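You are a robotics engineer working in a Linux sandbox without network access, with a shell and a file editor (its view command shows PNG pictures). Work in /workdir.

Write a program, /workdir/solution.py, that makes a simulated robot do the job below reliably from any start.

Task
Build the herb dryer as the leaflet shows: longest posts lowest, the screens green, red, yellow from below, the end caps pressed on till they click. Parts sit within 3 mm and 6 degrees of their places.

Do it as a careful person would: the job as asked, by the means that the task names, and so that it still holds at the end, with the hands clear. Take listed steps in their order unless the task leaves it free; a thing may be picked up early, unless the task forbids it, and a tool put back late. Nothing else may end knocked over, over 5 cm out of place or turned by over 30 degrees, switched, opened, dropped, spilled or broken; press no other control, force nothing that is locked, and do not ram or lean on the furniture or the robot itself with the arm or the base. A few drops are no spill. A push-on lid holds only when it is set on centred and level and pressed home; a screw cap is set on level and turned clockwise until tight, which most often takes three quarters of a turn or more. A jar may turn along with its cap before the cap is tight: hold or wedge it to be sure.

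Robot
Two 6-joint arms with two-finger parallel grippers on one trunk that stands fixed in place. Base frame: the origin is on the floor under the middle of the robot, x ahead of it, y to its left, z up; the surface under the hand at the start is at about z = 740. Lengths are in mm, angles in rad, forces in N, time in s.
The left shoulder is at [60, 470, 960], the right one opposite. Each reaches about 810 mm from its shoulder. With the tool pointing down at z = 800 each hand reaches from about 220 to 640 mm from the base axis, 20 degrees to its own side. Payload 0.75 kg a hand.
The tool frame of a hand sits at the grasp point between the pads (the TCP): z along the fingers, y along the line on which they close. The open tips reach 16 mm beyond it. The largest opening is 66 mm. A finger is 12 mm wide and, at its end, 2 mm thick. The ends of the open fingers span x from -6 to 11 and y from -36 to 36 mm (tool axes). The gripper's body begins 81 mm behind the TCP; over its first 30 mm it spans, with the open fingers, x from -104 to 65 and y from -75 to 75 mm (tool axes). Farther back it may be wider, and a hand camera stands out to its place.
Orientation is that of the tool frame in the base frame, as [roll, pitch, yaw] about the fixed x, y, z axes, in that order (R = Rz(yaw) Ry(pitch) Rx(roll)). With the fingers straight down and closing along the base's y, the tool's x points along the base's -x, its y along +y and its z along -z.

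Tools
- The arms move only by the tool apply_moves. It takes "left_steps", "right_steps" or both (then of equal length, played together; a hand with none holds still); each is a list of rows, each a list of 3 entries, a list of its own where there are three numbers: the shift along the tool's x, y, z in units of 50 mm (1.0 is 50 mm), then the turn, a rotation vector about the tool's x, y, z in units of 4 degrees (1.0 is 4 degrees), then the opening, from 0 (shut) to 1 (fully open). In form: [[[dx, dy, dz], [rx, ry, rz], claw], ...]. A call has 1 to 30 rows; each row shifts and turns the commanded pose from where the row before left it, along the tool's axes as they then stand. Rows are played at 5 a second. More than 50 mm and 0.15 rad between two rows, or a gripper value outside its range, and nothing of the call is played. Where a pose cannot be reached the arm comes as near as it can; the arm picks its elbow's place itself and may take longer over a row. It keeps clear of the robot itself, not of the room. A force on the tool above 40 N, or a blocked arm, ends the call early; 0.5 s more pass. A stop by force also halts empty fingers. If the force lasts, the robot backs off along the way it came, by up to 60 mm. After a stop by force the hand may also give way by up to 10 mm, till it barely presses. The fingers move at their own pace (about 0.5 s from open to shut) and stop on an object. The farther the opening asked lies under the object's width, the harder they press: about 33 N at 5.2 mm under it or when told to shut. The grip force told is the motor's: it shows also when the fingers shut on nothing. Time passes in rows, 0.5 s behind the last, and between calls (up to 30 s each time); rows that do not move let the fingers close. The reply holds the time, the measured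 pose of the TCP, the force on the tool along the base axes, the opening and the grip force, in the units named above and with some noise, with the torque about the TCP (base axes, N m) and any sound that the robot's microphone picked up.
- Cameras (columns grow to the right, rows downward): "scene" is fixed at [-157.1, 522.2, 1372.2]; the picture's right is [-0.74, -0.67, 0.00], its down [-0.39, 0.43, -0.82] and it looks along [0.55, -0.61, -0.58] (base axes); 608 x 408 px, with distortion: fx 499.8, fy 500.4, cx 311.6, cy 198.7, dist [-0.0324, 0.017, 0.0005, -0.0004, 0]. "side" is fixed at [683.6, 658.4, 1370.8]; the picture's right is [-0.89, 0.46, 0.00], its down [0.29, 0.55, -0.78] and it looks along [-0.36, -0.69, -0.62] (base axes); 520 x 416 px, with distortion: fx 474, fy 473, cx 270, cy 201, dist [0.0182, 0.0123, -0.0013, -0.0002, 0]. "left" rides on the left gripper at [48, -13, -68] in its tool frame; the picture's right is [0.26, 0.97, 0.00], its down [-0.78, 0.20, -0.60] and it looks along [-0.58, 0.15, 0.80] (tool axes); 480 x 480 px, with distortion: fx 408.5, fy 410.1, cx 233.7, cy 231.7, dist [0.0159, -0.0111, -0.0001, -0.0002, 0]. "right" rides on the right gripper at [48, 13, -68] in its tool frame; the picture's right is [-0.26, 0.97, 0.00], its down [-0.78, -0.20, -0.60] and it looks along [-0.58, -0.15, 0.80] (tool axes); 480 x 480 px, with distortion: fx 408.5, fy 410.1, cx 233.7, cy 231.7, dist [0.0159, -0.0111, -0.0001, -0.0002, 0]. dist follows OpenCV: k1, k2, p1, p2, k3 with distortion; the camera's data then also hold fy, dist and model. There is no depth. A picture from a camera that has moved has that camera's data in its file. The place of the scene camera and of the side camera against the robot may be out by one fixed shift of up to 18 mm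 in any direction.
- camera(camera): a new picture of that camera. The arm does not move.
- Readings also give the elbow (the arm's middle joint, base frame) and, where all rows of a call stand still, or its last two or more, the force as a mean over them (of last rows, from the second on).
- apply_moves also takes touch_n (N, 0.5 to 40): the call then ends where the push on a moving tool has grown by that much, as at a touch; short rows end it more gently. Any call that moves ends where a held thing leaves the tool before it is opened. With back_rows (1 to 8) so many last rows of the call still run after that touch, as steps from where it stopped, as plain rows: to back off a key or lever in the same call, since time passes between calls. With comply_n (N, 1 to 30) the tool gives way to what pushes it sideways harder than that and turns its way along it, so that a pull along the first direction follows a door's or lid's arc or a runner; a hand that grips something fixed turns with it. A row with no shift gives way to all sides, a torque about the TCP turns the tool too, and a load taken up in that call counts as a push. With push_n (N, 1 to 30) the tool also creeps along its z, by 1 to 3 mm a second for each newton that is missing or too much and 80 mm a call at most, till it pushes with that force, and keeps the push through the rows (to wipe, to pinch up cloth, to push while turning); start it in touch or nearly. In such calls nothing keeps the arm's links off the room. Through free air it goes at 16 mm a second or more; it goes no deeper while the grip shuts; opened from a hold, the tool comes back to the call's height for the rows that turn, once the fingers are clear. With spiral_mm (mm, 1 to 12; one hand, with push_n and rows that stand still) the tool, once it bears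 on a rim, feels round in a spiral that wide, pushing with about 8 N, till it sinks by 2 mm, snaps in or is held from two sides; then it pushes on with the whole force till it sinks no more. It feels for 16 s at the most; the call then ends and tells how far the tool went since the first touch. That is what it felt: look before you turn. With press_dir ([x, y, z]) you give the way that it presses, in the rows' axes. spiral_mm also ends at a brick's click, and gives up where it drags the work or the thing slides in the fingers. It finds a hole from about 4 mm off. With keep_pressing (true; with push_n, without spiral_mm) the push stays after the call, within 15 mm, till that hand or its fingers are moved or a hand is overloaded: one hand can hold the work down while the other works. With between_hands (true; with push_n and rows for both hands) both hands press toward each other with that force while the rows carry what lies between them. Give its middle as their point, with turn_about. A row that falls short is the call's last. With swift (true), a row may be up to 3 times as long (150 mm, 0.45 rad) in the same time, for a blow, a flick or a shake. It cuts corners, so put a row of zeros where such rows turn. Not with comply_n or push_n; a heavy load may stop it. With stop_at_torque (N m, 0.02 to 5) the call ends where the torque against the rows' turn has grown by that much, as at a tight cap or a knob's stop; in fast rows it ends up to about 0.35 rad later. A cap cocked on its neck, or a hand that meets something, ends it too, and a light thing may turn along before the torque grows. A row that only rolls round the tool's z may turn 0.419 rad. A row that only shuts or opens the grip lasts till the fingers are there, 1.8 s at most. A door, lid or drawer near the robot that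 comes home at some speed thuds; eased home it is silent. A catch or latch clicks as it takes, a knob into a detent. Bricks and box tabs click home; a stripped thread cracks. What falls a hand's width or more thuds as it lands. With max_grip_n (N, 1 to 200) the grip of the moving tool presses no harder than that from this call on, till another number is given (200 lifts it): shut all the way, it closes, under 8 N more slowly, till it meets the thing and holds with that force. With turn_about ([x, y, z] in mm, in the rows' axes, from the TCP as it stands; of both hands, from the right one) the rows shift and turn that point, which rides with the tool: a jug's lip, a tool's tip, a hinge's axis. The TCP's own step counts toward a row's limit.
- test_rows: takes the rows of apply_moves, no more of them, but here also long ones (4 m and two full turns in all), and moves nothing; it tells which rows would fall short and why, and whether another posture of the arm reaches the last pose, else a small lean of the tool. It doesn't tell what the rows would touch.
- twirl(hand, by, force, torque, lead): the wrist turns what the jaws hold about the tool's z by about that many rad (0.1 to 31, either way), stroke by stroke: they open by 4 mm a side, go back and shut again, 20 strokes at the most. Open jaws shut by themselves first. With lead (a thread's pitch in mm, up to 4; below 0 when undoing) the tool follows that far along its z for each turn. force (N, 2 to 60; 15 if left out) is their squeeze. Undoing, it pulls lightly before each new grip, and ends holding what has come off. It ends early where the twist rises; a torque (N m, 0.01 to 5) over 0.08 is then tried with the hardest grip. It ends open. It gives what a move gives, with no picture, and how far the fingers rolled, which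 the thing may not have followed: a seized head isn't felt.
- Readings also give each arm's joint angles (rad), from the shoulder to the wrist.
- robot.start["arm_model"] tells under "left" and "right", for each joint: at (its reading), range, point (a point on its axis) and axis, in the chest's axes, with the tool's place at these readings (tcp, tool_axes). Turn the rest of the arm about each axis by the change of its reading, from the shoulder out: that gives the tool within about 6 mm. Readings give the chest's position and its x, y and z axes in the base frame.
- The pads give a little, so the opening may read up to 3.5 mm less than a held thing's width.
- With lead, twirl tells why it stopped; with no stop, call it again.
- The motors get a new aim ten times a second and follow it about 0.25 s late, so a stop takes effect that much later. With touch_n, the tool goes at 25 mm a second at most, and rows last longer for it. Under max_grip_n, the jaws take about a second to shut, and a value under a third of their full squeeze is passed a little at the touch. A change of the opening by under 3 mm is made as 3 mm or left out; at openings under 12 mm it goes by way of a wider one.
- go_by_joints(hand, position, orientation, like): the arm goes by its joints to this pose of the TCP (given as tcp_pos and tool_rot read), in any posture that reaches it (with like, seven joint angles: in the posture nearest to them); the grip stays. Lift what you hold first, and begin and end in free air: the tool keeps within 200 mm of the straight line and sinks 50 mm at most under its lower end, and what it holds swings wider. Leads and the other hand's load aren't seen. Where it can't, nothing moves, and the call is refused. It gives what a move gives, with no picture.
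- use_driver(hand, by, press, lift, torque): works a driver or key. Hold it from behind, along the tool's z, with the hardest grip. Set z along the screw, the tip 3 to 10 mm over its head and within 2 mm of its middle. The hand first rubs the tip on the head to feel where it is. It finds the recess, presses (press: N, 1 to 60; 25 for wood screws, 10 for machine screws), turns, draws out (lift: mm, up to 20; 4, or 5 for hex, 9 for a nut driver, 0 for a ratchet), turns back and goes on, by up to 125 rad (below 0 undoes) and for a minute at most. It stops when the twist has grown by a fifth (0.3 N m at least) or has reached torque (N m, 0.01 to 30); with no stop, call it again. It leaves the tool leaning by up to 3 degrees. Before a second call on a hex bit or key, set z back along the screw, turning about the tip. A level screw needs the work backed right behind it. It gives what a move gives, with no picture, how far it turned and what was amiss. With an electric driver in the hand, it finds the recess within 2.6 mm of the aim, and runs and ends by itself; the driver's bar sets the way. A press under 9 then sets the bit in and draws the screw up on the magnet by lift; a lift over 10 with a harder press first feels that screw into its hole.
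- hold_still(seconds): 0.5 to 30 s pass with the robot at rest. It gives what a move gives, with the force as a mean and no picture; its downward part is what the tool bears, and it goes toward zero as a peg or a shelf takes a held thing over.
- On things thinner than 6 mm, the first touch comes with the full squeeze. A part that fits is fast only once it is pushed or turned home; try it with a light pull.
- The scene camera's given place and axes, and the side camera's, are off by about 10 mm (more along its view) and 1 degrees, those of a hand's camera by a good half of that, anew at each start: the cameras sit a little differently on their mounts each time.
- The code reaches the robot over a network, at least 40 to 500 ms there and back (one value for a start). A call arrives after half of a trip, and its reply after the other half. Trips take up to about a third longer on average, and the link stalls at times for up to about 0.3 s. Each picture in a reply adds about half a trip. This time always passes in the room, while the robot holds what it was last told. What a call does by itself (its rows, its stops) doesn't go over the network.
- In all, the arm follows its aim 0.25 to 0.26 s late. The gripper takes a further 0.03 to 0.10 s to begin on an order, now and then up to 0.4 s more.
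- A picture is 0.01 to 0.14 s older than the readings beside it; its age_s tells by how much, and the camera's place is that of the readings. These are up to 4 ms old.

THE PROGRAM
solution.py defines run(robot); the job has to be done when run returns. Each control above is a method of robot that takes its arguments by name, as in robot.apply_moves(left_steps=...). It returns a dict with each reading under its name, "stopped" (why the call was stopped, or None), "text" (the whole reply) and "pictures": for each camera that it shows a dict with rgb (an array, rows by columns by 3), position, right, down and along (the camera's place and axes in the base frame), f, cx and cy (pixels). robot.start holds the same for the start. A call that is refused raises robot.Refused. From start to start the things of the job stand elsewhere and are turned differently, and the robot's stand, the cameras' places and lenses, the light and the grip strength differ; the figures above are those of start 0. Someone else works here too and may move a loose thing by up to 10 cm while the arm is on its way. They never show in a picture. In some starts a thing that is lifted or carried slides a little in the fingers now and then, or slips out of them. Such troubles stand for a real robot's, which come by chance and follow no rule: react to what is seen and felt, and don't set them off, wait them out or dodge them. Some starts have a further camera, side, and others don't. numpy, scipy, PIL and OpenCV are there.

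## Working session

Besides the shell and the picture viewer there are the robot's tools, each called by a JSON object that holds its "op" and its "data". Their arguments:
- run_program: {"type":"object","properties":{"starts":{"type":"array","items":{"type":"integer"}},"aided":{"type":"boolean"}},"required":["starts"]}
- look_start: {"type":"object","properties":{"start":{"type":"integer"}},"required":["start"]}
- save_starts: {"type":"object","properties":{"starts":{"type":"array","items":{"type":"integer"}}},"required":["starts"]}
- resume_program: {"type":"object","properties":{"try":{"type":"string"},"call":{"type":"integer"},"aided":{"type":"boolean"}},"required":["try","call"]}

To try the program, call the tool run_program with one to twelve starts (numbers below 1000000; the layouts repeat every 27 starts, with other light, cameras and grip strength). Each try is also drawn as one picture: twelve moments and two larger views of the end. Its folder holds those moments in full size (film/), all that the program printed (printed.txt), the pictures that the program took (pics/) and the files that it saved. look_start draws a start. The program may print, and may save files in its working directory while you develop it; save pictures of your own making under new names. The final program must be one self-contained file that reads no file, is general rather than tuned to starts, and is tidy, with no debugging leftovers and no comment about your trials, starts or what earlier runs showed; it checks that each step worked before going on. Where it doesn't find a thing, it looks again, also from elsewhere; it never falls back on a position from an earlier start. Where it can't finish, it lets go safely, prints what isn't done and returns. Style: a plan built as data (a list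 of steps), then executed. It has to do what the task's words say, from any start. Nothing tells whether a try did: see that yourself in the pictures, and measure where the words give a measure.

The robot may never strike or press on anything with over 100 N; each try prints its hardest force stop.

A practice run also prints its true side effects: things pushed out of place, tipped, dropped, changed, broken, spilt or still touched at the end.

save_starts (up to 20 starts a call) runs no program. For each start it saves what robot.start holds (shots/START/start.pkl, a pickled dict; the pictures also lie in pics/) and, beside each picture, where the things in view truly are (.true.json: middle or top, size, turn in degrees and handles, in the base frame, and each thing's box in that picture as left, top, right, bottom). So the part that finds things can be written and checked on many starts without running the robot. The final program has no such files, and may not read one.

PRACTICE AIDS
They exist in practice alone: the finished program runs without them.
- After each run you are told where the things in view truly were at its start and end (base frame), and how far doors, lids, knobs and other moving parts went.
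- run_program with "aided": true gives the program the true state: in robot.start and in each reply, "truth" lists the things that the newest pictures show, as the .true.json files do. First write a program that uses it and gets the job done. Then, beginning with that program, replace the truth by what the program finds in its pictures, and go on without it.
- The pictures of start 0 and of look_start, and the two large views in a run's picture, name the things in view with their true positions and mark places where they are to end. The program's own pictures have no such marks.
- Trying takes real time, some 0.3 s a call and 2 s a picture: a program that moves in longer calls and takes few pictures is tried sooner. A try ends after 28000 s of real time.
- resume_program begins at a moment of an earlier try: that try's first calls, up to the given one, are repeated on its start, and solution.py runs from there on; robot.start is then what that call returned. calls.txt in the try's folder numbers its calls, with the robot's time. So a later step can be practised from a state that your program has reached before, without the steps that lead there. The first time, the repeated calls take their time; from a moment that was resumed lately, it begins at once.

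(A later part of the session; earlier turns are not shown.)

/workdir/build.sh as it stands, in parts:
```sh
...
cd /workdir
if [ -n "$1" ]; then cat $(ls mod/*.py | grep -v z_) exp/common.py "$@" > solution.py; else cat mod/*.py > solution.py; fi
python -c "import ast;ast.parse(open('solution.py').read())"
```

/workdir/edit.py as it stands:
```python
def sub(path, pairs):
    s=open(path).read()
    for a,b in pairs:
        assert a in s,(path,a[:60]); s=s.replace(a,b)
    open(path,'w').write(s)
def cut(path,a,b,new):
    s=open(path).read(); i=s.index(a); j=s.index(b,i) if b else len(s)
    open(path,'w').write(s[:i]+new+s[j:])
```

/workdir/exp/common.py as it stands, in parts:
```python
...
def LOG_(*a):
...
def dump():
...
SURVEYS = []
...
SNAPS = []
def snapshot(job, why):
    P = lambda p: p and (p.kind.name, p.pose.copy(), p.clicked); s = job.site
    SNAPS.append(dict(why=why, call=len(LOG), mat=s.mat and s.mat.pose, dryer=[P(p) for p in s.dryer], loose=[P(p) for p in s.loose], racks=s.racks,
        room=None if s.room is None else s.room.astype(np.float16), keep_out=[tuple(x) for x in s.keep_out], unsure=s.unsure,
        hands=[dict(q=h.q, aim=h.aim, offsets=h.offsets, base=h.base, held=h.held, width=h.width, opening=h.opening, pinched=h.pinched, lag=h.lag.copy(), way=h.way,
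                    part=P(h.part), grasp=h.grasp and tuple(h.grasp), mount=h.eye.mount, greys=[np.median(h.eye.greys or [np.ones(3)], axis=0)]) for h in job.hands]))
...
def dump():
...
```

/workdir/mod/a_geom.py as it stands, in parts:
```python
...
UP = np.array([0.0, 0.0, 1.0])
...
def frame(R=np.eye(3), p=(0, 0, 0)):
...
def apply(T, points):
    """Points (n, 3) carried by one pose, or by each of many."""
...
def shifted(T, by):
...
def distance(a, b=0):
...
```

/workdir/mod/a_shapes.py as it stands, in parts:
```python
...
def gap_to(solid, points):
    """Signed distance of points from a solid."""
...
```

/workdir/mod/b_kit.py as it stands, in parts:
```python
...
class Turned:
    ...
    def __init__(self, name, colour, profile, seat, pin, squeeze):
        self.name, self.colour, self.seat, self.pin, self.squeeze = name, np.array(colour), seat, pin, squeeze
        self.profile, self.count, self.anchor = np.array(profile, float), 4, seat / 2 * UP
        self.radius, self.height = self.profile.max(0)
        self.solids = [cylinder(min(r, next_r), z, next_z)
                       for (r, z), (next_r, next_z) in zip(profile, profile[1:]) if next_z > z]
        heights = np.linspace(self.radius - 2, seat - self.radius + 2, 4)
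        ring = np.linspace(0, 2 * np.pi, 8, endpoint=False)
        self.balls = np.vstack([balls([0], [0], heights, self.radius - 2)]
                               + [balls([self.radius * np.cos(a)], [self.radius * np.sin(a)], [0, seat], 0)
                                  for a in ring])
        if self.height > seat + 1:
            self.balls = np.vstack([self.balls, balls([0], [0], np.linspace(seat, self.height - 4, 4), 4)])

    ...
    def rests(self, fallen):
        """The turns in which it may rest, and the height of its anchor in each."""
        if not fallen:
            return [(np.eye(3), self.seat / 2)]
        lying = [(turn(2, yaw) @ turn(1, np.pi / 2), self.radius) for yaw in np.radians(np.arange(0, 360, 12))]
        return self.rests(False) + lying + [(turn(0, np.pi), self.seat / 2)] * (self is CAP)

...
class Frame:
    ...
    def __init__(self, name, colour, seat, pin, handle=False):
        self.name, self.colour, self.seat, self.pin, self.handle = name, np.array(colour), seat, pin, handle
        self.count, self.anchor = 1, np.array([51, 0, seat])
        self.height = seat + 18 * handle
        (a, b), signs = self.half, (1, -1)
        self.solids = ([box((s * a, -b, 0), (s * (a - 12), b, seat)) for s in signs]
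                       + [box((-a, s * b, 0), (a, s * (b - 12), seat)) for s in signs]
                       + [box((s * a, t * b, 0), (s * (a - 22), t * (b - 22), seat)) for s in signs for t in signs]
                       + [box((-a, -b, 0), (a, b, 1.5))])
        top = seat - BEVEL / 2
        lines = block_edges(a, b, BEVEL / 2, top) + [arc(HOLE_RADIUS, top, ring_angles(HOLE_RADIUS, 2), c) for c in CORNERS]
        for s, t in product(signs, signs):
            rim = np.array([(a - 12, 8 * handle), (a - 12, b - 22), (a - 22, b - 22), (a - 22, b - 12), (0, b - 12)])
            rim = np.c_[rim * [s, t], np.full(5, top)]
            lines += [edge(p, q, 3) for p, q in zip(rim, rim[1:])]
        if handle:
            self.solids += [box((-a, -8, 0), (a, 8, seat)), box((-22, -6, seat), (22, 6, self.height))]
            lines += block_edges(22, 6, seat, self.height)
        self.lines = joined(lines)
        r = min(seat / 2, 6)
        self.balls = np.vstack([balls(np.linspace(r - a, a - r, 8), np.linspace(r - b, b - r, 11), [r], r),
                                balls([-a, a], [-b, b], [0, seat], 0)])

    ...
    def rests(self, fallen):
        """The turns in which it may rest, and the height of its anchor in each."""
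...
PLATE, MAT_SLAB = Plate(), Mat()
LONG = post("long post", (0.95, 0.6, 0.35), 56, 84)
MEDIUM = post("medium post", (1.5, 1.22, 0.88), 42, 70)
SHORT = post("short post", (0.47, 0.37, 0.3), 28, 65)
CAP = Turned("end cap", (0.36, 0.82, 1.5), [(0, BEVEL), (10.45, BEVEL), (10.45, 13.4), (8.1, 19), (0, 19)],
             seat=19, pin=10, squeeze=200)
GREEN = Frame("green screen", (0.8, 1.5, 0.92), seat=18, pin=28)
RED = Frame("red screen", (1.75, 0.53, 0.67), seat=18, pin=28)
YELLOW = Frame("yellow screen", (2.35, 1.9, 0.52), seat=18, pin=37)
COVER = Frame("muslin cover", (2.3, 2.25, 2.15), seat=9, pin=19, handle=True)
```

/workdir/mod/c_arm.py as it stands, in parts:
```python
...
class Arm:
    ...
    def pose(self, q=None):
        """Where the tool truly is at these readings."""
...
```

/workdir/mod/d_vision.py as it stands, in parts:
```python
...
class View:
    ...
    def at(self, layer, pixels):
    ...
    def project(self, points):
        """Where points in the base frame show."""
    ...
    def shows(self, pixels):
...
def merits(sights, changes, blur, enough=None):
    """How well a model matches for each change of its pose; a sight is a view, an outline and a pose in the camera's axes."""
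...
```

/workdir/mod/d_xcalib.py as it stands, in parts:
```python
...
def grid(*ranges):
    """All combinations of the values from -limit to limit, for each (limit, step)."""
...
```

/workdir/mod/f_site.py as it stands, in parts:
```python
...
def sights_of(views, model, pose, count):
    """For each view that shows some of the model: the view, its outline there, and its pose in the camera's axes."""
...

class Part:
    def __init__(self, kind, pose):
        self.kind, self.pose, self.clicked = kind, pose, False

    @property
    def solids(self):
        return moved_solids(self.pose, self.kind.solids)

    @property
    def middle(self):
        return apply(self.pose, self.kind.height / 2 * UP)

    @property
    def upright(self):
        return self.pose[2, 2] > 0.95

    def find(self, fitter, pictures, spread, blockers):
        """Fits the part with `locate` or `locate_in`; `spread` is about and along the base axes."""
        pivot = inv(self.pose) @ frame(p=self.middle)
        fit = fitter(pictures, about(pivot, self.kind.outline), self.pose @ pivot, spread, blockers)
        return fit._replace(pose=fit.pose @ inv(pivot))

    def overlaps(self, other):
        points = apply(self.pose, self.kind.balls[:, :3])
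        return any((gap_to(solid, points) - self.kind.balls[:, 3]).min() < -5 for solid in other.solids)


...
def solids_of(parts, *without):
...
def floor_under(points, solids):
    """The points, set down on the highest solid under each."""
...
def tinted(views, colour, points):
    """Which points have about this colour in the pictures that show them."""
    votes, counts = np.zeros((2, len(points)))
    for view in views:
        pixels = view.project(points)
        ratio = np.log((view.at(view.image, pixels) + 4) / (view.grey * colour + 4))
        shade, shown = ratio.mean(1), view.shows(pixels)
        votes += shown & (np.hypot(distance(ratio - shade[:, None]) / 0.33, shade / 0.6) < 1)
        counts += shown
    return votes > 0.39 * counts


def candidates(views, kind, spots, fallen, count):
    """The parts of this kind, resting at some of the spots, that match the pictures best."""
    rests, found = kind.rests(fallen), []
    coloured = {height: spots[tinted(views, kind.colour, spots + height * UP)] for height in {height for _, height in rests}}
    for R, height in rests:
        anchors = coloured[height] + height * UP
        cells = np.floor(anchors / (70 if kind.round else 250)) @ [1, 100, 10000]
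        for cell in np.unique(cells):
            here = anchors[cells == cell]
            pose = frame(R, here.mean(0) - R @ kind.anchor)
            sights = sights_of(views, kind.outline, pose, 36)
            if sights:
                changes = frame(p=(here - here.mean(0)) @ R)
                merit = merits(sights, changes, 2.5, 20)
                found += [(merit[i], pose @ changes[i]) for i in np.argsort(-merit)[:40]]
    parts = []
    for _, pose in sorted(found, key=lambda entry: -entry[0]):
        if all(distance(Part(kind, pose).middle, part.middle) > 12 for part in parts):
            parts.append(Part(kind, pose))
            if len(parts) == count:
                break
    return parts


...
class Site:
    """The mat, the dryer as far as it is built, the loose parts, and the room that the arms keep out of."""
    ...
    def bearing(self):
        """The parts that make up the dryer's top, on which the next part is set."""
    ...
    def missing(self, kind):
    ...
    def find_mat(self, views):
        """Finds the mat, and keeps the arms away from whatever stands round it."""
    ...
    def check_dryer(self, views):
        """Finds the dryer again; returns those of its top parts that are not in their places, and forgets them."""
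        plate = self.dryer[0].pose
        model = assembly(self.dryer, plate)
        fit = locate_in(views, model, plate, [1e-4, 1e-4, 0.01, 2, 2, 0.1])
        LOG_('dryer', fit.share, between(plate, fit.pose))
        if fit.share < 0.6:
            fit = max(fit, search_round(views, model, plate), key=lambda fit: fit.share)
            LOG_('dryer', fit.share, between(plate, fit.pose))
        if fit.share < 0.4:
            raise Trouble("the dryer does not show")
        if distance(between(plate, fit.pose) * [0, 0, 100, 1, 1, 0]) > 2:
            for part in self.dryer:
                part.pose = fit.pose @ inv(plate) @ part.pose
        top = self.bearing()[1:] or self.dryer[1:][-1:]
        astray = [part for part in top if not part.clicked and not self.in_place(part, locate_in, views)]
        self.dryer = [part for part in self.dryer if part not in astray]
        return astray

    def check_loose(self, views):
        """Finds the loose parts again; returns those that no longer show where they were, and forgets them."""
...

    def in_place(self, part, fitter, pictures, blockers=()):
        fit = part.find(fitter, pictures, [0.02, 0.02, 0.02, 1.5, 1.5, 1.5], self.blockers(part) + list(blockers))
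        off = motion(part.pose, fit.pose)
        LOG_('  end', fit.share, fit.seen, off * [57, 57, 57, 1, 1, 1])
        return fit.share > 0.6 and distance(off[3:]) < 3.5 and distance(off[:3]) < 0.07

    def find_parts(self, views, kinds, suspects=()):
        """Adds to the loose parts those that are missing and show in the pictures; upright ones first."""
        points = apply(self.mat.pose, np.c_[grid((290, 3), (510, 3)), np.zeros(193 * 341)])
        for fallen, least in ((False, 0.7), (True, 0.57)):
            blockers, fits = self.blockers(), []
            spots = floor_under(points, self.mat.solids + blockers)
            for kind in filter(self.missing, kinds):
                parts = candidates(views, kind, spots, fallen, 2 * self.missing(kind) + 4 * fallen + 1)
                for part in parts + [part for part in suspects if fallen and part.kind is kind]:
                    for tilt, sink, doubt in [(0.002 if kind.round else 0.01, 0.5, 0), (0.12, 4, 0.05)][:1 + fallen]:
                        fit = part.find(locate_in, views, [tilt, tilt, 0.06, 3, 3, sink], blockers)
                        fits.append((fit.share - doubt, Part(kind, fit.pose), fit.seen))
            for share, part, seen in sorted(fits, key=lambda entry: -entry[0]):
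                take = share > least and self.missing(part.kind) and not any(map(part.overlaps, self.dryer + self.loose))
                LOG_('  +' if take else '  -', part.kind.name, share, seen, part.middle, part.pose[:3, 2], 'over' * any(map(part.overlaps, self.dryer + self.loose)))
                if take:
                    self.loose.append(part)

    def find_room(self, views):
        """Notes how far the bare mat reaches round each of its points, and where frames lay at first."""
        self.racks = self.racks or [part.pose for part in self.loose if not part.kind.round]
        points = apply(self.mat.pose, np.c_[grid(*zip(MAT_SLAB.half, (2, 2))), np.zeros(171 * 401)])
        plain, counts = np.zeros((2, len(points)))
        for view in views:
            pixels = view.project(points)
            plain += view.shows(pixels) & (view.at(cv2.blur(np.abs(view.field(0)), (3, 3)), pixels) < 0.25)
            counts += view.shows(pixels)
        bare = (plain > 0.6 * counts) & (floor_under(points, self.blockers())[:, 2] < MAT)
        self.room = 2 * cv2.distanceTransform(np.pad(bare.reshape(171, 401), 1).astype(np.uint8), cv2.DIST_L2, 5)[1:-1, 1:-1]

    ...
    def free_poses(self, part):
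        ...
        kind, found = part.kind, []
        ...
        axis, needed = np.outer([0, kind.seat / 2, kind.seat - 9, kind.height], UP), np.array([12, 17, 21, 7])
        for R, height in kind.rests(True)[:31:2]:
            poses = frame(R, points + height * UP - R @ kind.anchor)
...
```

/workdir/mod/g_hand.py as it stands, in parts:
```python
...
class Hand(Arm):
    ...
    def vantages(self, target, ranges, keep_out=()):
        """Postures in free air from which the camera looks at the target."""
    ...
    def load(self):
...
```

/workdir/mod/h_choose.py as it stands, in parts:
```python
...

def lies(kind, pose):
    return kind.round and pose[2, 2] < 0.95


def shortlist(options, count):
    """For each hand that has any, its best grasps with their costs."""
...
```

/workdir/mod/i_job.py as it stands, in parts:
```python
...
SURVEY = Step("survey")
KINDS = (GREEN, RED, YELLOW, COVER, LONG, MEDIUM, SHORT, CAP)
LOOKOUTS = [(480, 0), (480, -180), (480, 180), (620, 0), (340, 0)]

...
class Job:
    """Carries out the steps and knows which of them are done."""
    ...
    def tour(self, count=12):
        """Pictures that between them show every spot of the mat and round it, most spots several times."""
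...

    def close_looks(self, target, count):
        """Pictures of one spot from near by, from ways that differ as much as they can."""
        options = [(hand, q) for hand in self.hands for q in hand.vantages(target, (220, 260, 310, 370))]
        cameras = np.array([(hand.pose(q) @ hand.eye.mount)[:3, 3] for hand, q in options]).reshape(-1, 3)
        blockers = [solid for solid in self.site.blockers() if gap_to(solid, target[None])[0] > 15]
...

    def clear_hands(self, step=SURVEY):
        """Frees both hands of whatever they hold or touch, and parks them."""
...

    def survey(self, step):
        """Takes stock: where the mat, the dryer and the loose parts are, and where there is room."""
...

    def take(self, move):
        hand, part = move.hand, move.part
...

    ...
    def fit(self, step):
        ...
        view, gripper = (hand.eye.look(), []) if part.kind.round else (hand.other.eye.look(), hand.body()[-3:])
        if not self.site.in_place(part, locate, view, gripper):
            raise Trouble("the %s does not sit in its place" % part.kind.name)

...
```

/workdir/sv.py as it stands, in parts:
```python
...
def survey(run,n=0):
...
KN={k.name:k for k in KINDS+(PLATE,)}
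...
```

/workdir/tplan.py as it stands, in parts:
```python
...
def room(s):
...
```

```bash
cd /workdir && python - <<'E'
from edit import *
sub('mod/b_kit.py',[('(0.36, 0.82, 1.5)','(0.55, 0.92, 1.42)'),('(1.5, 1.22, 0.88)','(1.6, 1.28, 0.91)'),('(0.47, 0.37, 0.3)','(0.53, 0.41, 0.35)'),('(0.95, 0.6, 0.35)','(1.02, 0.64, 0.39)')])
E
cat > t23.py <<'E'
from tdet import *
def tint(views, colour, points):
    votes, counts = np.zeros((2, len(points)))
    for view in views:
        pixels = view.project(points)
        ratio = np.log((view.at(view.image, pixels) + 4) / (view.grey * colour + 4))
        shade, shown = ratio.mean(1), view.shows(pixels)
        votes += shown & (np.hypot(distance(ratio - shade[:, None]) / 0.24, shade / 0.9) < 1)
        counts += shown
    return votes/(counts+1e-3)
for run in sys.argv[1:]:
    V,plate,_=survey(run,0); out,mat,P=pickle.load(open(f'cache/{run}.pkl','rb')); P=[Part(KN[n],T) for n,T in P]
    true=[Part(KN[n],T) for n,T,sh,seen,lab in out if lab=='true' and n=='medium post' and T[2,2]<0.5]
    if not true: continue
    t0=time.time(); kind=MEDIUM; blockers=solids_of([p for p in P if p.upright]+[Part(PLATE,plate)])
    points = apply(mat, np.c_[grid((290, 3), (510, 3)), np.zeros(193 * 341)]); spots=floor_under(points, Part(MAT_SLAB,mat).solids+blockers)
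    spots=spots[tint(V,kind.colour,spots+10*UP)>0.39]; rows=[]
    for R,height in kind.rests(True)[1:]:
        anchors=spots+height*UP; cells = np.floor(anchors / 70) @ [1, 100, 10000]
        for cell in np.unique(cells):
            here = anchors[cells == cell]; pose = frame(R, here.mean(0) - R @ kind.anchor)
            sights = sights_of(V, kind.outline, pose, 36)
            if sights:
                ch = frame(p=(here - here.mean(0)) @ R); m = merits(sights, ch, 2.5, 20); b=np.argsort(-m)[:25]; ch=ch[b]
                sh=[merits(sights, shifted(ch,d*UP), 2.5, 20) for d in (-40,-20,-8,8,20,40)]
                T=pose@ch; tt=tint(V,kind.colour,apply(T,np.outer([6,21,36,55],UP)).reshape(-1,3)).reshape(-1,4)
                rows.append(np.c_[apply(T,[kind.height/2*UP])[:,0],T[:,:3,2],m[b],np.array(sh).T,tt])
    pickle.dump((np.vstack(rows),true[0].middle,true[0].pose[:3,2]),open(f'/tmp/cand_{run}.pkl','wb')); print(run,len(spots),time.time()-t0)
E
export OMP_NUM_THREADS=1; ls runs | grep "^01[34]" | xargs -P2 -n3 python t23.py
cat > t24.py <<'E'
from lib import *
def rank(f):
    out=[]
    for fn in sorted(glob.glob('/tmp/cand_*.pkl')):
        A,m,a=pickle.load(open(fn,'rb')); s=f(A[:,6],A[:,7:13],A[:,13:17]); d=distance(A[:,:3],m); ok=(d<7)&(A[:,3:6]@a>0.95)
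        best=s[ok].max(initial=-1); others=[]
        for i in np.argsort(-s):
            if s[i]<best and others: break
            if d[i]>25 and all(distance(A[i,:3],A[j,:3])>12 for j in others): others.append(i)
            if len(others)>30: break
        out.append('%2d:%.2f/%.2f'%((s[others]>best).sum(),best,s[others[0]]))
    print(' '.join(out))
p=lambda x:np.maximum(x,0)
rank(lambda m,s,t:m)
rank(lambda m,s,t:m*t.mean(1))
rank(lambda m,s,t:m-p(s[:,[0,5]].mean(1)))
rank(lambda m,s,t:m-p(s[:,[1,4]].mean(1)))
rank(lambda m,s,t:m-p(s[:,[2,3]].mean(1)))
rank(lambda m,s,t:m-p(s[:,[1,4]].max(1)))
rank(lambda m,s,t:(m-p(s[:,[1,4]].mean(1)))*t.mean(1))
rank(lambda m,s,t:(m-p(s.mean(1)))*t.mean(1))
E
python t24.py
```

```text
013_start12 22588 46.63917326927185
013_start17 22099 51.90027046203613
013_start3 22878 50.98673176765442
013_start6 23088 53.51677441596985
014_start38 22131 45.57793354988098
014_start41 21727 54.00828504562378
014_start30 22201 51.65702748298645
014_start32 21407 52.19707679748535
014_start36 21419 52.1010479927063
014_start42 23331 51.551833152770996
014_start48 21058 49.34890103340149
014_start49 23389 47.495819091796875
 0:0.37/0.31 28:0.26/0.35  0:0.31/0.29  0:0.42/0.32  0:0.39/0.31  4:0.35/0.37  0:0.36/0.36  2:0.31/0.36  0:0.38/0.32  0:0.33/0.27  1:0.33/0.33  0:0.35/0.30
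 0:0.37/0.31 31:0.22/0.35  0:0.27/0.27  0:0.40/0.32  0:0.37/0.27 12:0.31/0.37  1:0.35/0.36  1:0.31/0.32  0:0.38/0.32  4:0.26/0.27  1:0.33/0.33  0:0.34/0.29
 0:0.35/0.24  1:0.24/0.27  0:0.29/0.29  0:0.40/0.24  0:0.35/0.31  0:0.35/0.23  0:0.36/0.28  1:0.31/0.35  0:0.36/0.31  0:0.30/0.23  0:0.33/0.23  0:0.32/0.21
 0:0.24/0.15  0:0.19/0.17  0:0.19/0.16  0:0.29/0.17  0:0.29/0.20  0:0.28/0.19  0:0.23/0.21  0:0.25/0.23  0:0.30/0.22  0:0.25/0.17  0:0.23/0.18  0:0.26/0.19
 1:0.13/0.13 11:0.10/0.16  0:0.13/0.12  0:0.16/0.12  0:0.14/0.13  1:0.14/0.14  8:0.11/0.16  1:0.14/0.17  0:0.15/0.15  1:0.13/0.13  0:0.13/0.11  3:0.14/0.19
 0:0.24/0.14  0:0.18/0.16  0:0.19/0.16  0:0.26/0.17  0:0.27/0.16  0:0.27/0.18  0:0.23/0.20  1:0.21/0.22  0:0.29/0.19  0:0.24/0.14  0:0.22/0.16  0:0.24/0.18
 0:0.24/0.15  1:0.16/0.17  0:0.18/0.14  0:0.28/0.16  0:0.26/0.15  0:0.25/0.18  0:0.23/0.21  0:0.25/0.20  0:0.30/0.15  0:0.20/0.17  0:0.23/0.18  0:0.25/0.19
 0:0.24/0.15  2:0.14/0.15  0:0.18/0.13  0:0.27/0.16  0:0.24/0.15  0:0.24/0.16  0:0.24/0.21  0:0.25/0.20  0:0.27/0.14  0:0.18/0.16  0:0.23/0.17  0:0.23/0.19
```

```bash
cd /workdir && python - <<'E'
from edit import *
sub('mod/f_site.py',[('/ 0.33, shade / 0.6) < 1)','/ 0.26, shade / 0.8) < 1)'),
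('''                merit = merits(sights, changes, 2.5, 20)
                found += [(merit[i], pose @ changes[i]) for i in np.argsort(-merit)[:40]]
''','''                merit = merits(sights, changes, 2.5, 20)
                best = np.argsort(-merit)[:25]
                slid = sum(merits(sights, shifted(changes[best], way * UP), 2.5, 20) for way in (-20, 20)) / 2
                found += zip(merit[best] - np.maximum(slid, 0), pose @ changes[best])
'''),
('''    """The parts of this kind, resting at some of the spots, that match the pictures best."""''',
'''    """The parts of this kind, resting at some of the spots, that match the pictures best. What matches as well
    when it is slid along its axis, as the grain of the table does, does not count."""'''),
('''        top = self.bearing()[1:] or self.dryer[1:][-1:]
        astray = [part for part in top if not part.clicked and not self.in_place(part, locate_in, views)]
''','''        top = self.bearing()[1:] or self.dryer[1:][-1:]
        astray = [part for part in top if not part.clicked and self.is_astray(part, locate_in, views)]
'''),
('''    def in_place(self, part, fitter, pictures, blockers=()):
''','''    def is_astray(self, part, fitter, pictures, blockers=()):
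        """Whether the pictures show the place of a part of the dryer, but not the part in it."""
'''),
('''        return fit.share > 0.6 and distance(off[3:]) < 3.5 and distance(off[:3]) < 0.07
''','''        return fit.seen > 25 and (fit.share < 0.55 or distance(off[3:]) > 3.5 or distance(off[:3]) > 0.07)
''')])
cut('mod/f_site.py','    def find_parts(','    def find_room(','''    def spots(self):
        """Points on and round the mat, on whatever lies there, at which a part could rest."""
        points = apply(self.mat.pose, np.c_[grid((290, 3), (510, 3)), np.zeros(193 * 341)])
        barred = np.any([gap_to(solid, points) < 0 for solid in self.keep_out], axis=0)
        return floor_under(points[~barred], self.mat.solids + self.blockers())

    def admit(self, views, parts, least, leaning=False):
        """Fits the parts to the pictures; those that show well, and are still missing, join the loose ones."""
        blockers, fits = self.blockers(), []
        for part in parts:
            for tilt, sink, doubt in [(0.002 if part.kind.round else 0.01, 0.5, 0), (0.12, 4, 0.05)][:1 + leaning]:
                fit = part.find(locate_in, views, [tilt, tilt, 0.06, 3, 3, sink], blockers)
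                tint = tinted(views, part.kind.colour, apply(fit.pose, part.kind.core)).mean()
                doubt += 0.4 * max(0.75 - tint, 0) + 0.08 * (fit.pose[2, 2] < -0.5)
                fits.append((fit.share - doubt, Part(part.kind, fit.pose), fit.seen, tint))
        for score, part, seen, tint in sorted(fits, key=lambda entry: -entry[0]):
            take = score > least and self.is_new(part)
            LOG_('  +' if take else '  -', part.kind.name, score, seen, tint, part.middle, part.pose[:3, 2], 'old' * (not self.is_new(part)))
            if take:
                self.loose.append(part)

    def is_new(self, part):
        return self.missing(part.kind) and not any(map(part.overlaps, self.dryer + self.loose))

    def find_standing(self, views):
        """Finds those of the missing parts that stand upright and show clearly."""
        spots = self.spots()
        self.admit(views, [part for kind in filter(self.missing, KINDS)
                           for part in candidates(views, kind, spots, False, 2 * self.missing(kind) + 1)], 0.7)

    def guess(self, views):
        """Where the missing parts might be, whether they stand or lie."""
        spots = self.spots()
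        return [part for kind in filter(self.missing, KINDS) for part in candidates(views, kind, spots, True, self.missing(kind) + 4)]

    def verify(self, views, guess):
        """Finds a part at or near a guess, in pictures from near by."""
        spots = self.spots()
        spots = spots[distance(spots[:, :2], apply(guess.pose, guess.kind.anchor)[:2]) < 30]
        self.admit(views, [guess] + candidates(views, guess.kind, spots, True, 3), 0.62, leaning=True)

''')
sub('mod/b_kit.py',[('''        self.radius, self.height = self.profile.max(0)
''','''        self.radius, self.height = self.profile.max(0)
        self.core = np.outer(np.linspace(5, seat - 5, 4), UP)
'''),('''        self.height = seat + 18 * handle
''','''        self.height, self.core = seat + 18 * handle, np.array([(51, 0, seat), (-51, 0, seat), (0, 75, seat), (0, -75, seat)])
'''),('''seat=9, pin=19, handle=True)
''','''seat=9, pin=19, handle=True)
KINDS = (GREEN, RED, YELLOW, COVER, LONG, MEDIUM, SHORT, CAP)
''')])
sub('mod/i_job.py',[('''KINDS = (GREEN, RED, YELLOW, COVER, LONG, MEDIUM, SHORT, CAP)
''',''),
('''    def close_looks(self, target, count):
        """Pictures of one spot from near by, from ways that differ as much as they can."""
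        options = [(hand, q) for hand in self.hands for q in hand.vantages(target, (220, 260, 310, 370))]
''','''    def close_looks(self, target, size, count):
        """Pictures of a thing of this size from near by, from ways that differ as much as they can."""
        options = [(hand, q) for hand in self.hands for q in hand.vantages(target, size / 2 + np.array([190, 230, 280, 340]))]
'''),
('''        if not self.site.in_place(part, locate, view, gripper):''','''        if self.site.is_astray(part, locate, view, gripper):''')])
cut('mod/i_job.py','    def survey(','    def take(','''    def dryer_looks(self):
        top = max(map(top_of, solids_of(self.site.dryer)))
        return self.close_looks(np.r_[self.site.dryer[0].pose[:2, 3], top - 10], 200, 3)

    def survey(self, step):
        """Takes stock: where the mat, the dryer and the loose parts are, and where there is room."""
        site = self.site
        self.clear_hands()
        site.unsure, suspects = True, []
        for attempt in range(3):
            views = self.tour()
            if not site.mat:
                site.find_mat(views)
            if not attempt:
                suspects = site.check_dryer(views + (self.dryer_looks() if site.dryer[1:] else [])) + site.check_loose(views)
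            site.find_standing(views)
            for guess in filter(site.is_new, suspects + site.guess(views)):
                LOG_('guess', guess.kind.name, guess.middle, guess.pose[:3, 2])
                site.verify(self.close_looks(guess.middle, 60 if guess.kind.round else 200, 2), guess)
            if not any(map(site.missing, KINDS)):
                break
        site.find_room(views)
        site.unsure = False

''')
sub('exp/common.py',[('def snapshot(job, why):','''_visit_all = Job.visit_all
def _spy_visit_all(self, options):
    views = _visit_all(self, options); SURVEYS.append([(v.index, v.pose, v.free, v.grey) for v in views]); LOG_('views', len(SURVEYS) - 1, len(views)); return views
Job.visit_all = _spy_visit_all
def snapshot(job, why):''')])
E
cat > t25.py <<'E'
from tdet import *
import lib; lib.LOG_=lambda *a:None
for run in sys.argv[1:]:
    V,plate,_=survey(run,0); out,mat,P=pickle.load(open(f'cache/{run}.pkl','rb')); P=[Part(KN[n],T) for n,T in P]
    site=Site(); site.dryer=[Part(PLATE,plate)]; site.find_mat(V); t0=time.time(); site.find_standing(V); t1=time.time()
    err=lambda p:min([distance(t.middle,p.middle) for t in P if t.kind is p.kind],default=0)
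    G=list(filter(site.is_new,site.guess(V)))
    print(run,'%d+%d s'%(t1-t0,time.time()-t1),'worst %.0f'%max(map(err,site.loose)),'missing',{k.name:site.missing(k) for k in KINDS if site.missing(k)},'guesses',[(g.kind.name[0],round(err(g)),round(g.pose[2,2])) for g in G],flush=True)
E
export OMP_NUM_THREADS=1; ls runs | grep "^01[34]" | xargs -P2 -n3 python t25.py
```

```text
013_start0 23+0 s worst 0 missing {} guesses []
013_start23 24+0 s worst 0 missing {} guesses []
013_start3 25+44 s worst 0 missing {'medium post': 1, 'end cap': 2} guesses [('m', 2, 0), ('m', 375, 0), ('m', 240, 0), ('m', 246, 0), ('e', 0, 0), ('e', 0, 0), ('e', 0, 0), ('e', 0, 0)]
013_start12 23+64 s worst 0 missing {'medium post': 1, 'short post': 1, 'end cap': 1} guesses [('m', 2, 0), ('m', 17, 0), ('m', 301, 0), ('m', 185, 0), ('m', 256, 0), ('s', 30, 0), ('s', 87, 0), ('s', 205, 0), ('s', 28, 0), ('s', 228, 0), ('e', 0, 1), ('e', 0, 0), ('e', 0, 0), ('e', 0, 0)]
013_start6 32+52 s worst 0 missing {'medium post': 1} guesses [('m', 2, 0), ('m', 263, 0), ('m', 432, 0), ('m', 21, 0)]
013_start17 30+47 s worst 0 missing {'medium post': 1, 'end cap': 2} guesses [('m', 2, 0), ('m', 127, 0), ('m', 14, 0), ('m', 97, 0), ('m', 273, 0), ('e', 0, 0), ('e', 0, 0), ('e', 0, 0), ('e', 0, 0)]
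014_start30 28+40 s worst 0 missing {'medium post': 1} guesses [('m', 2, 0), ('m', 14, 0), ('m', 166, 0)]
014_start38 24+59 s worst 1 missing {'medium post': 1, 'short post': 1} guesses [('m', 1, 0), ('m', 83, 0), ('m', 391, 0), ('m', 34, 0), ('m', 113, 0), ('s', 3, 0), ('s', 127, 0), ('s', 135, 0), ('s', 145, 0), ('s', 39, 0)]
014_start32 25+38 s worst 0 missing {'medium post': 1} guesses [('m', 2, 0), ('m', 219, 0), ('m', 30, 0), ('m', 49, 0), ('m', 46, 0)]
014_start40 24+22 s worst 1 missing {'short post': 1} guesses [('s', 3, 0), ('s', 284, 0), ('s', 187, 0), ('s', 369, 0)]
014_start36 25+38 s worst 1 missing {'medium post': 1, 'end cap': 1} guesses [('m', 3, 0), ('m', 13, 0), ('m', 287, 0), ('m', 286, 0), ('m', 367, 0), ('e', 0, 0), ('e', 0, 0), ('e', 0, 0), ('e', 0, 0)]
014_start41 24+65 s worst 0 missing {'medium post': 1, 'short post': 1} guesses [('m', 1, 0), ('m', 171, 0), ('m', 92, 0), ('m', 136, 0), ('s', 2, 0), ('s', 21, 1), ('s', 230, 0), ('s', 408, 0)]
014_start42 24+36 s worst 1 missing {'medium post': 1} guesses [('m', 2, 0), ('m', 287, 0), ('m', 164, 0), ('m', 300, 0), ('m', 11, 0)]
014_start47 26+25 s worst 0 missing {'short post': 2, 'end cap': 1} guesses [('s', 2, 0), ('s', 5, 0), ('s', 11, 0), ('s', 15, 0), ('s', 15, 0), ('e', 0, 1), ('e', 0, 0), ('e', 0, 0), ('e', 0, 0)]
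014_start43 25+27 s worst 0 missing {'short post': 1, 'end cap': 1} guesses [('s', 4, 0), ('s', 21, 1), ('s', 352, 0), ('s', 423, 0), ('s', 11, 0), ('e', 0, 0), ('e', 0, 0), ('e', 0, 0), ('e', 0, 0)]
014_start46 25+27 s worst 1 missing {'short post': 1, 'end cap': 1} guesses [('s', 2, 0), ('s', 270, 0), ('s', 40, 0), ('s', 281, 0), ('e', 0, 0), ('e', 0, 0), ('e', 0, 0)]
014_start48 26+59 s worst 0 missing {'medium post': 1, 'short post': 1} guesses [('m', 4, 0), ('m', 78, 0), ('m', 65, 0), ('m', 255, 0), ('s', 2, 0), ('s', 17, 0)]
Still running in the background as job /tmp/bash_jobs.1000/7b156f815f30 (pid 6860).
```

```bash
cd /workdir && kill -- -$(cat /tmp/bash_jobs.1000/7b156f815f30/pid) 2>/dev/null; python - <<'E'
from edit import *
sub('mod/f_site.py',[('''                slid = sum(merits(sights, shifted(changes[best], way * UP), 2.5, 20) for way in (-20, 20)) / 2
                found += zip(merit[best] - np.maximum(slid, 0), pose @ changes[best])
''','''                slid = sum(merits(sights, shifted(changes[best], way * UP), 2.5, 20) for way in (-20, 20)) / 2
                found += zip(merit[best] - np.maximum(slid, 0) * lies(kind, pose), pose @ changes[best])
'''),
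('''What matches as well
    when it is slid along its axis, as the grain of the table does, does not count."""''','''For a lying part,
    what matches as well when it is slid along its axis, as the grain of the table does, does not count."""'''),
('''        """Fits the parts to the pictures; those that show well, and are still missing, join the loose ones."""''',
'''        """Fits the parts to the pictures. Missing ones that show well join the loose ones; doubtful ones are returned."""'''),
('''        for score, part, seen, tint in sorted(fits, key=lambda entry: -entry[0]):
''','''        fits.sort(key=lambda entry: -entry[0])
        for score, part, seen, tint in fits:
'''),
('''            if take:
                self.loose.append(part)

    def is_new''','''            if take:
                self.loose.append(part)
        return [part for score, part, seen, tint in fits if 0.45 < score <= least]

    def is_new'''),
('''        """Finds those of the missing parts that stand upright and show clearly."""
        spots = self.spots()
        self.admit(views, [part for kind in filter(self.missing, KINDS)
                           for part in candidates(views, kind, spots, False, 2 * self.missing(kind) + 1)], 0.7)
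''','''        """Finds those of the missing parts that stand upright and show clearly; returns the doubtful ones."""
        spots = self.spots()
        return self.admit(views, [part for kind in filter(self.missing, KINDS)
                                  for part in candidates(views, kind, spots, False, 2 * self.missing(kind) + 1)], 0.7)
'''),
('''        """Where the missing parts might be, whether they stand or lie."""''','''        """Where the missing parts might lie."""'''),
('self.missing(kind) + 4)]','2 * self.missing(kind) + 2)]'),
('''        self.admit(views, [guess] + candidates(views, guess.kind, spots, True, 3), 0.62, leaning=True)
''','''        near = candidates(views, guess.kind, spots, False, 1) + candidates(views, guess.kind, spots, True, 3)
        self.admit(views, [guess] + near, 0.62, leaning=True)
'''),
('''class Part:''','''def lies(kind, pose):
    return kind.round and pose[2, 2] < 0.95


class Part:'''),
('''
    @property
    def upright(self):
        return self.pose[2, 2] > 0.95
''',''),
])
sub('mod/h_choose.py',[('''def lies(kind, pose):
    return kind.round and pose[2, 2] < 0.95


''','')])
sub('mod/b_kit.py',[('return self.rests(False) + lying + [','return lying + [')])
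sub('mod/f_site.py',[('for R, height in kind.rests(True)[:31:2]:','for R, height in kind.rests(False) + kind.rests(True)[1:30:2]:')])
sub('mod/i_job.py',[('''            site.find_standing(views)
            for guess in filter(site.is_new, suspects + site.guess(views)):
                LOG_('guess', guess.kind.name, guess.middle, guess.pose[:3, 2])
                site.verify(self.close_looks(guess.middle, 60 if guess.kind.round else 200, 2), guess)
''','''            self.look_into(site.find_standing(views) + suspects)
            self.look_into(site.guess(views))
'''),('''    def survey(self, step):''','''    def look_into(self, guesses):
        for guess in filter(self.site.is_new, guesses):
            LOG_('guess', guess.kind.name, guess.middle, guess.pose[:3, 2])
            self.site.verify(self.close_looks(guess.middle, 60 if guess.kind.round else 200, 2), guess)

    def survey(self, step):''')])
E
echo "Part.upright=property(lambda s:s.pose[2,2]>0.95)" >> lib.py
cat > t25.py <<'E'
from tdet import *
import lib; lib.LOG_=lambda *a:None
for run in sys.argv[1:]:
    V,plate,_=survey(run,0); out,mat,P=pickle.load(open(f'cache/{run}.pkl','rb')); P=[Part(KN[n],T) for n,T in P]
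    site=Site(); site.dryer=[Part(PLATE,plate)]; site.find_mat(V); t0=time.time(); G=site.find_standing(V); t1=time.time()
    err=lambda p:min([distance(t.middle,p.middle) for t in P if t.kind is p.kind],default=0)
    G=list(filter(site.is_new,G))
    print(run,'%d s'%(t1-t0),'worst %.0f'%max(map(err,site.loose)),'missing',{k.name:site.missing(k) for k in KINDS if site.missing(k)},'doubtful',[(g.kind.name[0],round(err(g)),round(g.pose[2,2])) for g in G],flush=True)
E
export OMP_NUM_THREADS=1; ls runs | grep "^01[34]" | xargs -P2 -n3 python t25.py
```

```text
013_start0 21 s worst 0 missing {} doubtful []
013_start23 24 s worst 1 missing {} doubtful []
013_start12 22 s worst 0 missing {'medium post': 1, 'end cap': 1} doubtful [('e', 0, 1)]
013_start3 24 s worst 0 missing {'medium post': 1, 'end cap': 2} doubtful [('e', 0, 1), ('e', 0, 1), ('e', 0, 1)]
013_start17 24 s worst 0 missing {'medium post': 1, 'end cap': 2} doubtful [('e', 0, 1), ('e', 0, 1), ('e', 0, 1), ('m', 86, 1), ('e', 0, 1), ('e', 0, 1)]
013_start6 24 s worst 0 missing {'medium post': 1} doubtful []
014_start38 23 s worst 0 missing {'medium post': 1, 'short post': 1} doubtful []
014_start30 26 s worst 0 missing {'medium post': 1} doubtful []
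014_start32 26 s worst 0 missing {'medium post': 1} doubtful [('m', 22, 1)]
014_start40 26 s worst 1 missing {'short post': 1} doubtful []
014_start41 27 s worst 0 missing {'medium post': 1, 'short post': 1, 'end cap': 1} doubtful [('e', 0, 1), ('e', 0, 1), ('m', 19, 1)]
014_start36 27 s worst 1 missing {'medium post': 1, 'end cap': 1} doubtful [('e', 0, 1), ('e', 0, 1)]
014_start42 25 s worst 1 missing {'medium post': 1} doubtful [('m', 33, 1), ('m', 42, 1)]
014_start47 27 s worst 0 missing {'short post': 2, 'end cap': 1} doubtful [('e', 0, 1)]
014_start43 27 s worst 1 missing {'short post': 1, 'end cap': 1} doubtful [('e', 0, 1), ('e', 0, 1)]
014_start48 28 s worst 0 missing {'medium post': 1, 'short post': 1} doubtful []
014_start46 27 s worst 1 missing {'short post': 1, 'end cap': 1} doubtful [('e', 0, 1), ('e', 0, 1)]
014_start49 26 s worst 1 missing {'medium post': 1} doubtful [('m', 23, 1)]
```

```bash
cd /workdir && for s in 0 3 6 12 17; do awk '/== end cap/{c=1} /== (long|medium|short|muslin|green|red|yellow)/{c=0} c&&/ (pick|load|goal|end) [0-9]/{printf "%s:%s ", $3, ($3=="load"?$5:$4)} c&&/== /{print ""}' runs/013_start$s/log.txt | grep -v "^$" | head -5; done
```

```text
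pick:0.93 load:1.00 load:0.98 goal:0.83 load:0.98 goal:0.80 load:1.00 goal:0.74 load:0.97 goal:0.80 load:0.93 goal:0.82 load:0.80 goal:0.87 load:0.88 goal:0.73 end:0.97 
pick:0.13 
pick:0.91 load:1.00 load:0.87 goal:0.85 load:0.93 goal:0.89 end:0.94 
pick:0.93 load:0.96 load:0.97 goal:0.89 load:0.97 goal:0.88 load:0.87 goal:0.86 end:0.90 
pick:0.98 load:0.95 load:0.93 goal:0.85 load:0.93 goal:0.88 load:0.92 goal:0.84 end:0.98 
pick:0.94 load:0.87 load:0.88 goal:0.82 load:0.85 goal:0.73 end:1.00 
pick:0.96 load:0.98 load:0.97 goal:0.89 load:0.88 goal:0.64 end:0.86 
end:0.00 
pick:0.97 load:0.97 load:0.82 goal:0.75 load:0.85 goal:0.74 load:0.85 goal:0.77 load:0.79 goal:0.61 load:0.93 goal:0.70 load:0.89 goal:0.78 load:0.89 goal:0.75 
pick:0.94 load:0.97 load:0.86 goal:0.80 load:0.86 goal:0.81 load:0.85 goal:0.87 load:0.86 goal:0.86 load:0.91 goal:0.84 end:0.94 
pick:1.00 load:0.89 load:0.97 goal:0.90 load:0.90 goal:0.90 load:0.89 goal:0.88 load:0.94 goal:0.90 end:0.87 
pick:0.95 load:0.96 load:0.96 goal:0.81 load:0.96 goal:0.88 end:1.00 
end:0.57 
pick:0.93 load:0.98 load:0.81 goal:0.74 load:0.80 goal:0.75 load:0.81 goal:0.73 load:0.84 goal:0.82 load:0.87 goal:0.71 load:0.92 goal:0.76 load:0.88 goal:0.68 load:0.92 goal:0.77 load:0.92 goal:0.71 load:0.92 goal:0.77 
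pick:1.00 load:0.90 load:0.90 goal:0.88 load:0.88 goal:0.80 end:0.92 
pick:0.96 load:1.00 load:1.00 goal:0.94 load:0.98 goal:0.82 end:0.82 
pick:0.94 load:0.93 load:0.95 goal:0.80 load:0.98 goal:0.64 end:0.88 
pick:0.98 load:0.97 load:0.98 goal:0.78 load:0.94 goal:0.77 end:0.95 
end:0.48 
pick:0.86 load:0.82 load:0.71 
pick:0.57 end:0.83 
pick:0.58 end:0.84 
pick:0.57 end:0.80 
pick:0.96 load:0.88 load:0.73 goal:0.90 load:0.69 goal:0.80 end:1.00 
```

```bash
cd /workdir && sed -n 306,345p runs/013_start0/log.txt | grep -v " load \| goal " | cut -c1-130; echo; awk '/== end cap/{n++} n==2' runs/013_start6/log.txt | grep -v " load \| goal " | head -22 | cut -c1-130;  echo; grep -h "  seen" runs/013*/log.txt | awk '{print}' | sed 's/.*\[//;s/\]//' | awk '{printf "%s ", $6}'
```

```text
 622  877.9 == end cap left cost 8.35 [321.5 -73.6 761.1] up [-0.  0.  1.] to [503.4  10.7 961. ] [0. 0. 1.] tilt 30 [-2.   0.  21
 628  894.2 pick 0.93 41.63 [0.2 0.1 0.7]
 631  898.2 at [-0.1  0.3  0.3]
 634  902.3 width 19.40
 645  915.4 hover 0 [ 0.3 -0.1 -0.6 -0.2  0.3 11.9]
 646  916.2   down [ 0.6  0.1 -0.6  0.3  0.3  8.5] [-4.6  3.  -0.8]
 647  917.1   down [ 0.5  0.1 -0.6  1.1 -0.4  6.9] [-4.7  4.4  0.9]
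 651  920.9 hover 1 [ 0.4  0.5 -0.1  0.3 -0.9 12.4]
 652  921.8   down [ 0.2  0.3 -0.6  0.9 -1.8 11. ] [ 2.6 -3.5  3.2]
 653  922.7   down [ 0.3 -0.3 -1.5  1.8 -2.1  8.2] [ 4.9 -3.8  6.6]
 660  929.2 hover 2 [-1.9 -0.7 -4.6  1.3 -0.5 12.6]
 661  930.1   down [-0.7 -0.4 -1.7  0.8  0.7 11.6] [-7.8  7.7 -3.1]
 662  930.9   down [-0.5 -0.4 -1.7  1.4  0.3  9. ] [-5.1  4.8 -0.5]
 668  936.5 hover 3 [ 0.3 -0.3 -0.2  0.9 -0.2 15. ]
 669  937.4   down [ 0.9  0.8  0.6 -0.4  1.3  8.7] [-2.3  2.6  0. ]
 670  938.2   down [ 0.2  0.4 -3.6 -1.6 -0.6  7.3] [0.3 0.8 1.7]
 677  945.0 hover 4 [-0.7  0.1 -2.1 -0.8 -0.2 13.2]
 678  945.9   down [-0.1 -0.2 -2.5  0.9  0.8  8.6] [-5.3  4.3  1.3]
 679  946.7   down [-0.4  0.2 -2.6  0.1 -0.1  7.5] [-4.9  4.   1.9]
 685  952.3 hover 5 [-0.5 -0.1 -0.8  0.1  0.8 14.4]
 686  953.1   down [-0.6 -0.1 -0.6  0.1  0.8  6.5] [10.  -9.6  2.1]
 687  954.0   down [-0.8 -0.3 -0.7  0.2  0.2  4.8] [ 9.3 -9.   2. ]
 688  954.9   seat [-0.1  0.1 -0.1  0.7  1.4  0.5] [-8.4  7.6 -0.8]
 690  956.2   seen [0.7 0.6 0.  4.9 1.  1.7]
 694  961.0   end 0.97 44.78 [-0.2 -0.4 -0.   0.7 -0.1  1.5]

 937 1167.0 == end cap right cost 10.20 [432.3 115.6 760.6] up [-0.  0.  1.] to [612.3 -62.1 961. ] [0. 0. 1.] tilt 40 [-3.7  0.  
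 944 1179.5 pick 1.00 36.09 [-1.6 -2.1  0.6]
 947 1183.0 at [-0.7  0.2 -0.5]
 950 1186.9 width 19.90
 961 1198.7 hover 0 [-0.  -0.2  0.2 -0.1 -0.3 12.6]
 962 1199.6   down [-0.  -0.2  0.1 -0.4 -0.2 12.1] [9.6 6.6 0.9]
 963 1200.4   down [ 0.1 -0.3 -0.3  0.7 -0.4  6.4] [12.   9.9  3.4]
 968 1204.8 hover 1 [ 0.4 -0.3  0.4 -0.6  0.3 14.2]
 969 1205.6   down [ 0.5 -0.5  0.4 -0.6  1.2 12.5] [11.   8.   2.5]
 970 1206.4   down [ 0.6 -0.5  0.   0.1  0.6 12.2] [5.2 4.  1.3]
 976 1211.1 hover 2 [ 0.2  0.  -0.5 -0.1 -0.6 14.5]
 977 1211.9   down [ 0.3  0.  -0.4 -0.4  0.1  9.4] [12.5 10.   2.4]
 978 1212.6   down [ 0.3 -0.  -0.4 -0.   0.7  2.9] [12.9  9.5  1.7]
 979 1213.6   seat [ 0.1 -0.1 -0.3  0.1 -0.4  2.7] [9.3 7.5 0.5]
 981 1214.9   seen [ 0.2  0.  -0.  -0.  -0.5  4.3]
 985 1219.6   end 0.87 24.76 [0.2 0.1 0.  0.6 0.9 2.8]
 985 1219.6 == press right 13.77 tilt 40 [ 0.6  0.8  0.7  0.   1.  -0.1]
 990 1225.4 touch [0.7 0.2 2. ] [1.3 1.4 3.7]
 991 1226.4   push 6 [-1.2 -1.  -1.1] [ 9.   6.  16.1] [ 0.2 -6.1 13.2 -1.3 -2.5  0.4] [-0.1  0.  -9.2  0.9  1.7 -0.3] False
 992 1227.4   push 10 [-1.5 -2.  -1.6] [ 8.7  5.4 17.2] [-0.7 -6.8 13.6 -1.1  2.8  0.2] [  0.4   0.  -18.7   1.7  -0.2  -0.4] Fals
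 993 1228.4   push 14 [-3.4 -3.1 -1.3] [-1.3 -1.4 14.8] [-0.3 -7.1  8.  -2.4 21.5  1.5] [  0.6   0.  -24.4   3.3 -15.3  -1.5] Fals
 994 1229.4   push 18 [-2.3 -3.8 -1.5] [-6.2 -4.2 15.4] [  0.3  -3.2   0.8 -12.2  25.3   1.6] [  0.4   0.  -24.9  11.9 -33.   -2.6

0.6 0.7 0.6 0.1 1.5 -0.1 0.6 -0.5 0. 3.4 0.5 4.6 2.4 0.1 4.6 2.7 1.7 0.8 1.1 1.5 1.1 0.9 1.4 -0.9 0.8 -0.1 -0.2 -0.2 0.4 4.3 0.9 0.2 0.1 0.3 -0. -0.2 2. 3.2 1.5 0.6 0.7 0.5 1. -0.4 0.8 -0.1 -0.2 0.4 1.7 4.4 -0. 0.4 -0.2 0. -0.7 -1.4 4.7 3.9 -1.2 -2. 0.9 0.2 1.6 -1. 0.6 0. 0.6 0.6 0.2 0.6 1.8 0.4 0.7 0.1 1.2 0.9 0.8 -0.1 3. 0.2 2.5 0.9 -0.2 -0.2 1.4 3.4 1.2 1.7 1.5 -3.4 1.6 0.2 1.7 2.7 1.3 0.3 0. -0.3 4.4 0.6 0.7 -0.5 0.1 0.8 -0.4 0.1 0.7 5.5 1.4 4.3 0.5 
```

```bash
cd /workdir && cat > tseat.py <<'E'
import re,sys,glob,collections
PIN={'long':10.5,'medium':10.5,'short':10.5,'green':28,'red':28,'yellow':37,'muslin':19,'end':10}
rows=collections.defaultdict(list)
for f in sorted(glob.glob(sys.argv[1])):
    for l in open(f):
        w=l.split()
        if len(w)<4: continue
        num=lambda i=0:[float(x) for x in re.findall(r'\[([^\]]*)\]',l)[i].split()]
        if w[2]=='==' and w[3]!='press': kind=w[3]; cur=[]; rows[kind].append((f.split('start')[1].split('/')[0],cur))
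        elif w[2]=='hover': cur.append('|%.0f'%(num()[5]-PIN[kind]))
        elif w[2]=='down': cur.append('%.0f'%(num()[5]-PIN[kind]))
        elif w[2]=='seat': cur.append('S%.0f'%num()[5])
        elif w[2]=='seen': cur.append('V%.0f'%num()[5])
for k,R in rows.items():
    R=[r for r in R if r[1]]; n=[sum(x[0]=='|' for x in c) for s,c in R]
    print(k,len(R),'attempts',dict(sorted(collections.Counter(n).items())))
    for (s,c),m in zip(R,n):
        if m>int(sys.argv[2]): print('   ',s,' '.join(c))
E
python tseat.py "runs/013*/log.txt" 1
```

```text
long 24 attempts {1: 19, 2: 2, 3: 3}
    0 |3 -2 -3 |5 -2 -7 S1 V1
    12 |3 -2 -3 |5 1 -1 |5 -2 -6 S1 V1
    17 |3 -2 -2 |5 -3 -6 S1 V1
    17 |3 -2 -2 |5 -2 -4 |5 -2 -8 S-0 V-0
    6 |5 -2 -4 |4 -2 -2 |5 -3 -7 S4 V3
green 6 attempts {1: 6}
medium 24 attempts {1: 21, 2: 3}
    17 |5 -0 -1 |5 -3 -10 S-1 V-0
    17 |3 2 -3 |3 -1 -6 S-0 V-0
    3 |4 -1 -4 |3 -0 -5 S3 V2
red 6 attempts {1: 6}
short 24 attempts {1: 21, 2: 3}
    12 |3 -2 -4 |3 -6 -6 S-1 V1
    6 |1 -2 -3 |4 -4 -7 S0 V0
    6 |3 -1 -2 |3 -2 -7 S0 V1
yellow 5 attempts {1: 4, 3: 1}
    6 |3 -2 -1 |4 2 -4 |2 -4 -4 S1 V1
muslin 5 attempts {1: 3, 2: 2}
    0 |5 -2 -4 |1 -5 -4 S3 V3
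    6 |2 -2 -4 |5 -7 -9 S6 V6
end 19 attempts {1: 12, 2: 2, 3: 1, 4: 1, 6: 2, 10: 1}
    0 |2 -2 -3 |2 1 -2 |3 2 -1 |5 -1 -3 |3 -1 -2 |4 -4 -5 S0 V2
    0 |6 -1 -3 |2 -4 -9 S2 V1
    0 |4 -2 -2 |4 -2 -6 S2 V2
    3 |11 10 10 |11 10 10 |9 8 7 |9 3 3 |9 9 8 |10 9 9
    6 |3 -3 -3 |2 0 -2 |3 -1 -3 |6 -1 -6 S1 V1
    6 |3 2 -4 |4 2 2 |4 -1 -7 S3 V4
    6 |10 10 9 |10 10 10 |10 9 9 |10 10 10 |10 10 10 |8 7 0 |9 9 8 |10 10 10 |9 9 9 |9 9
```

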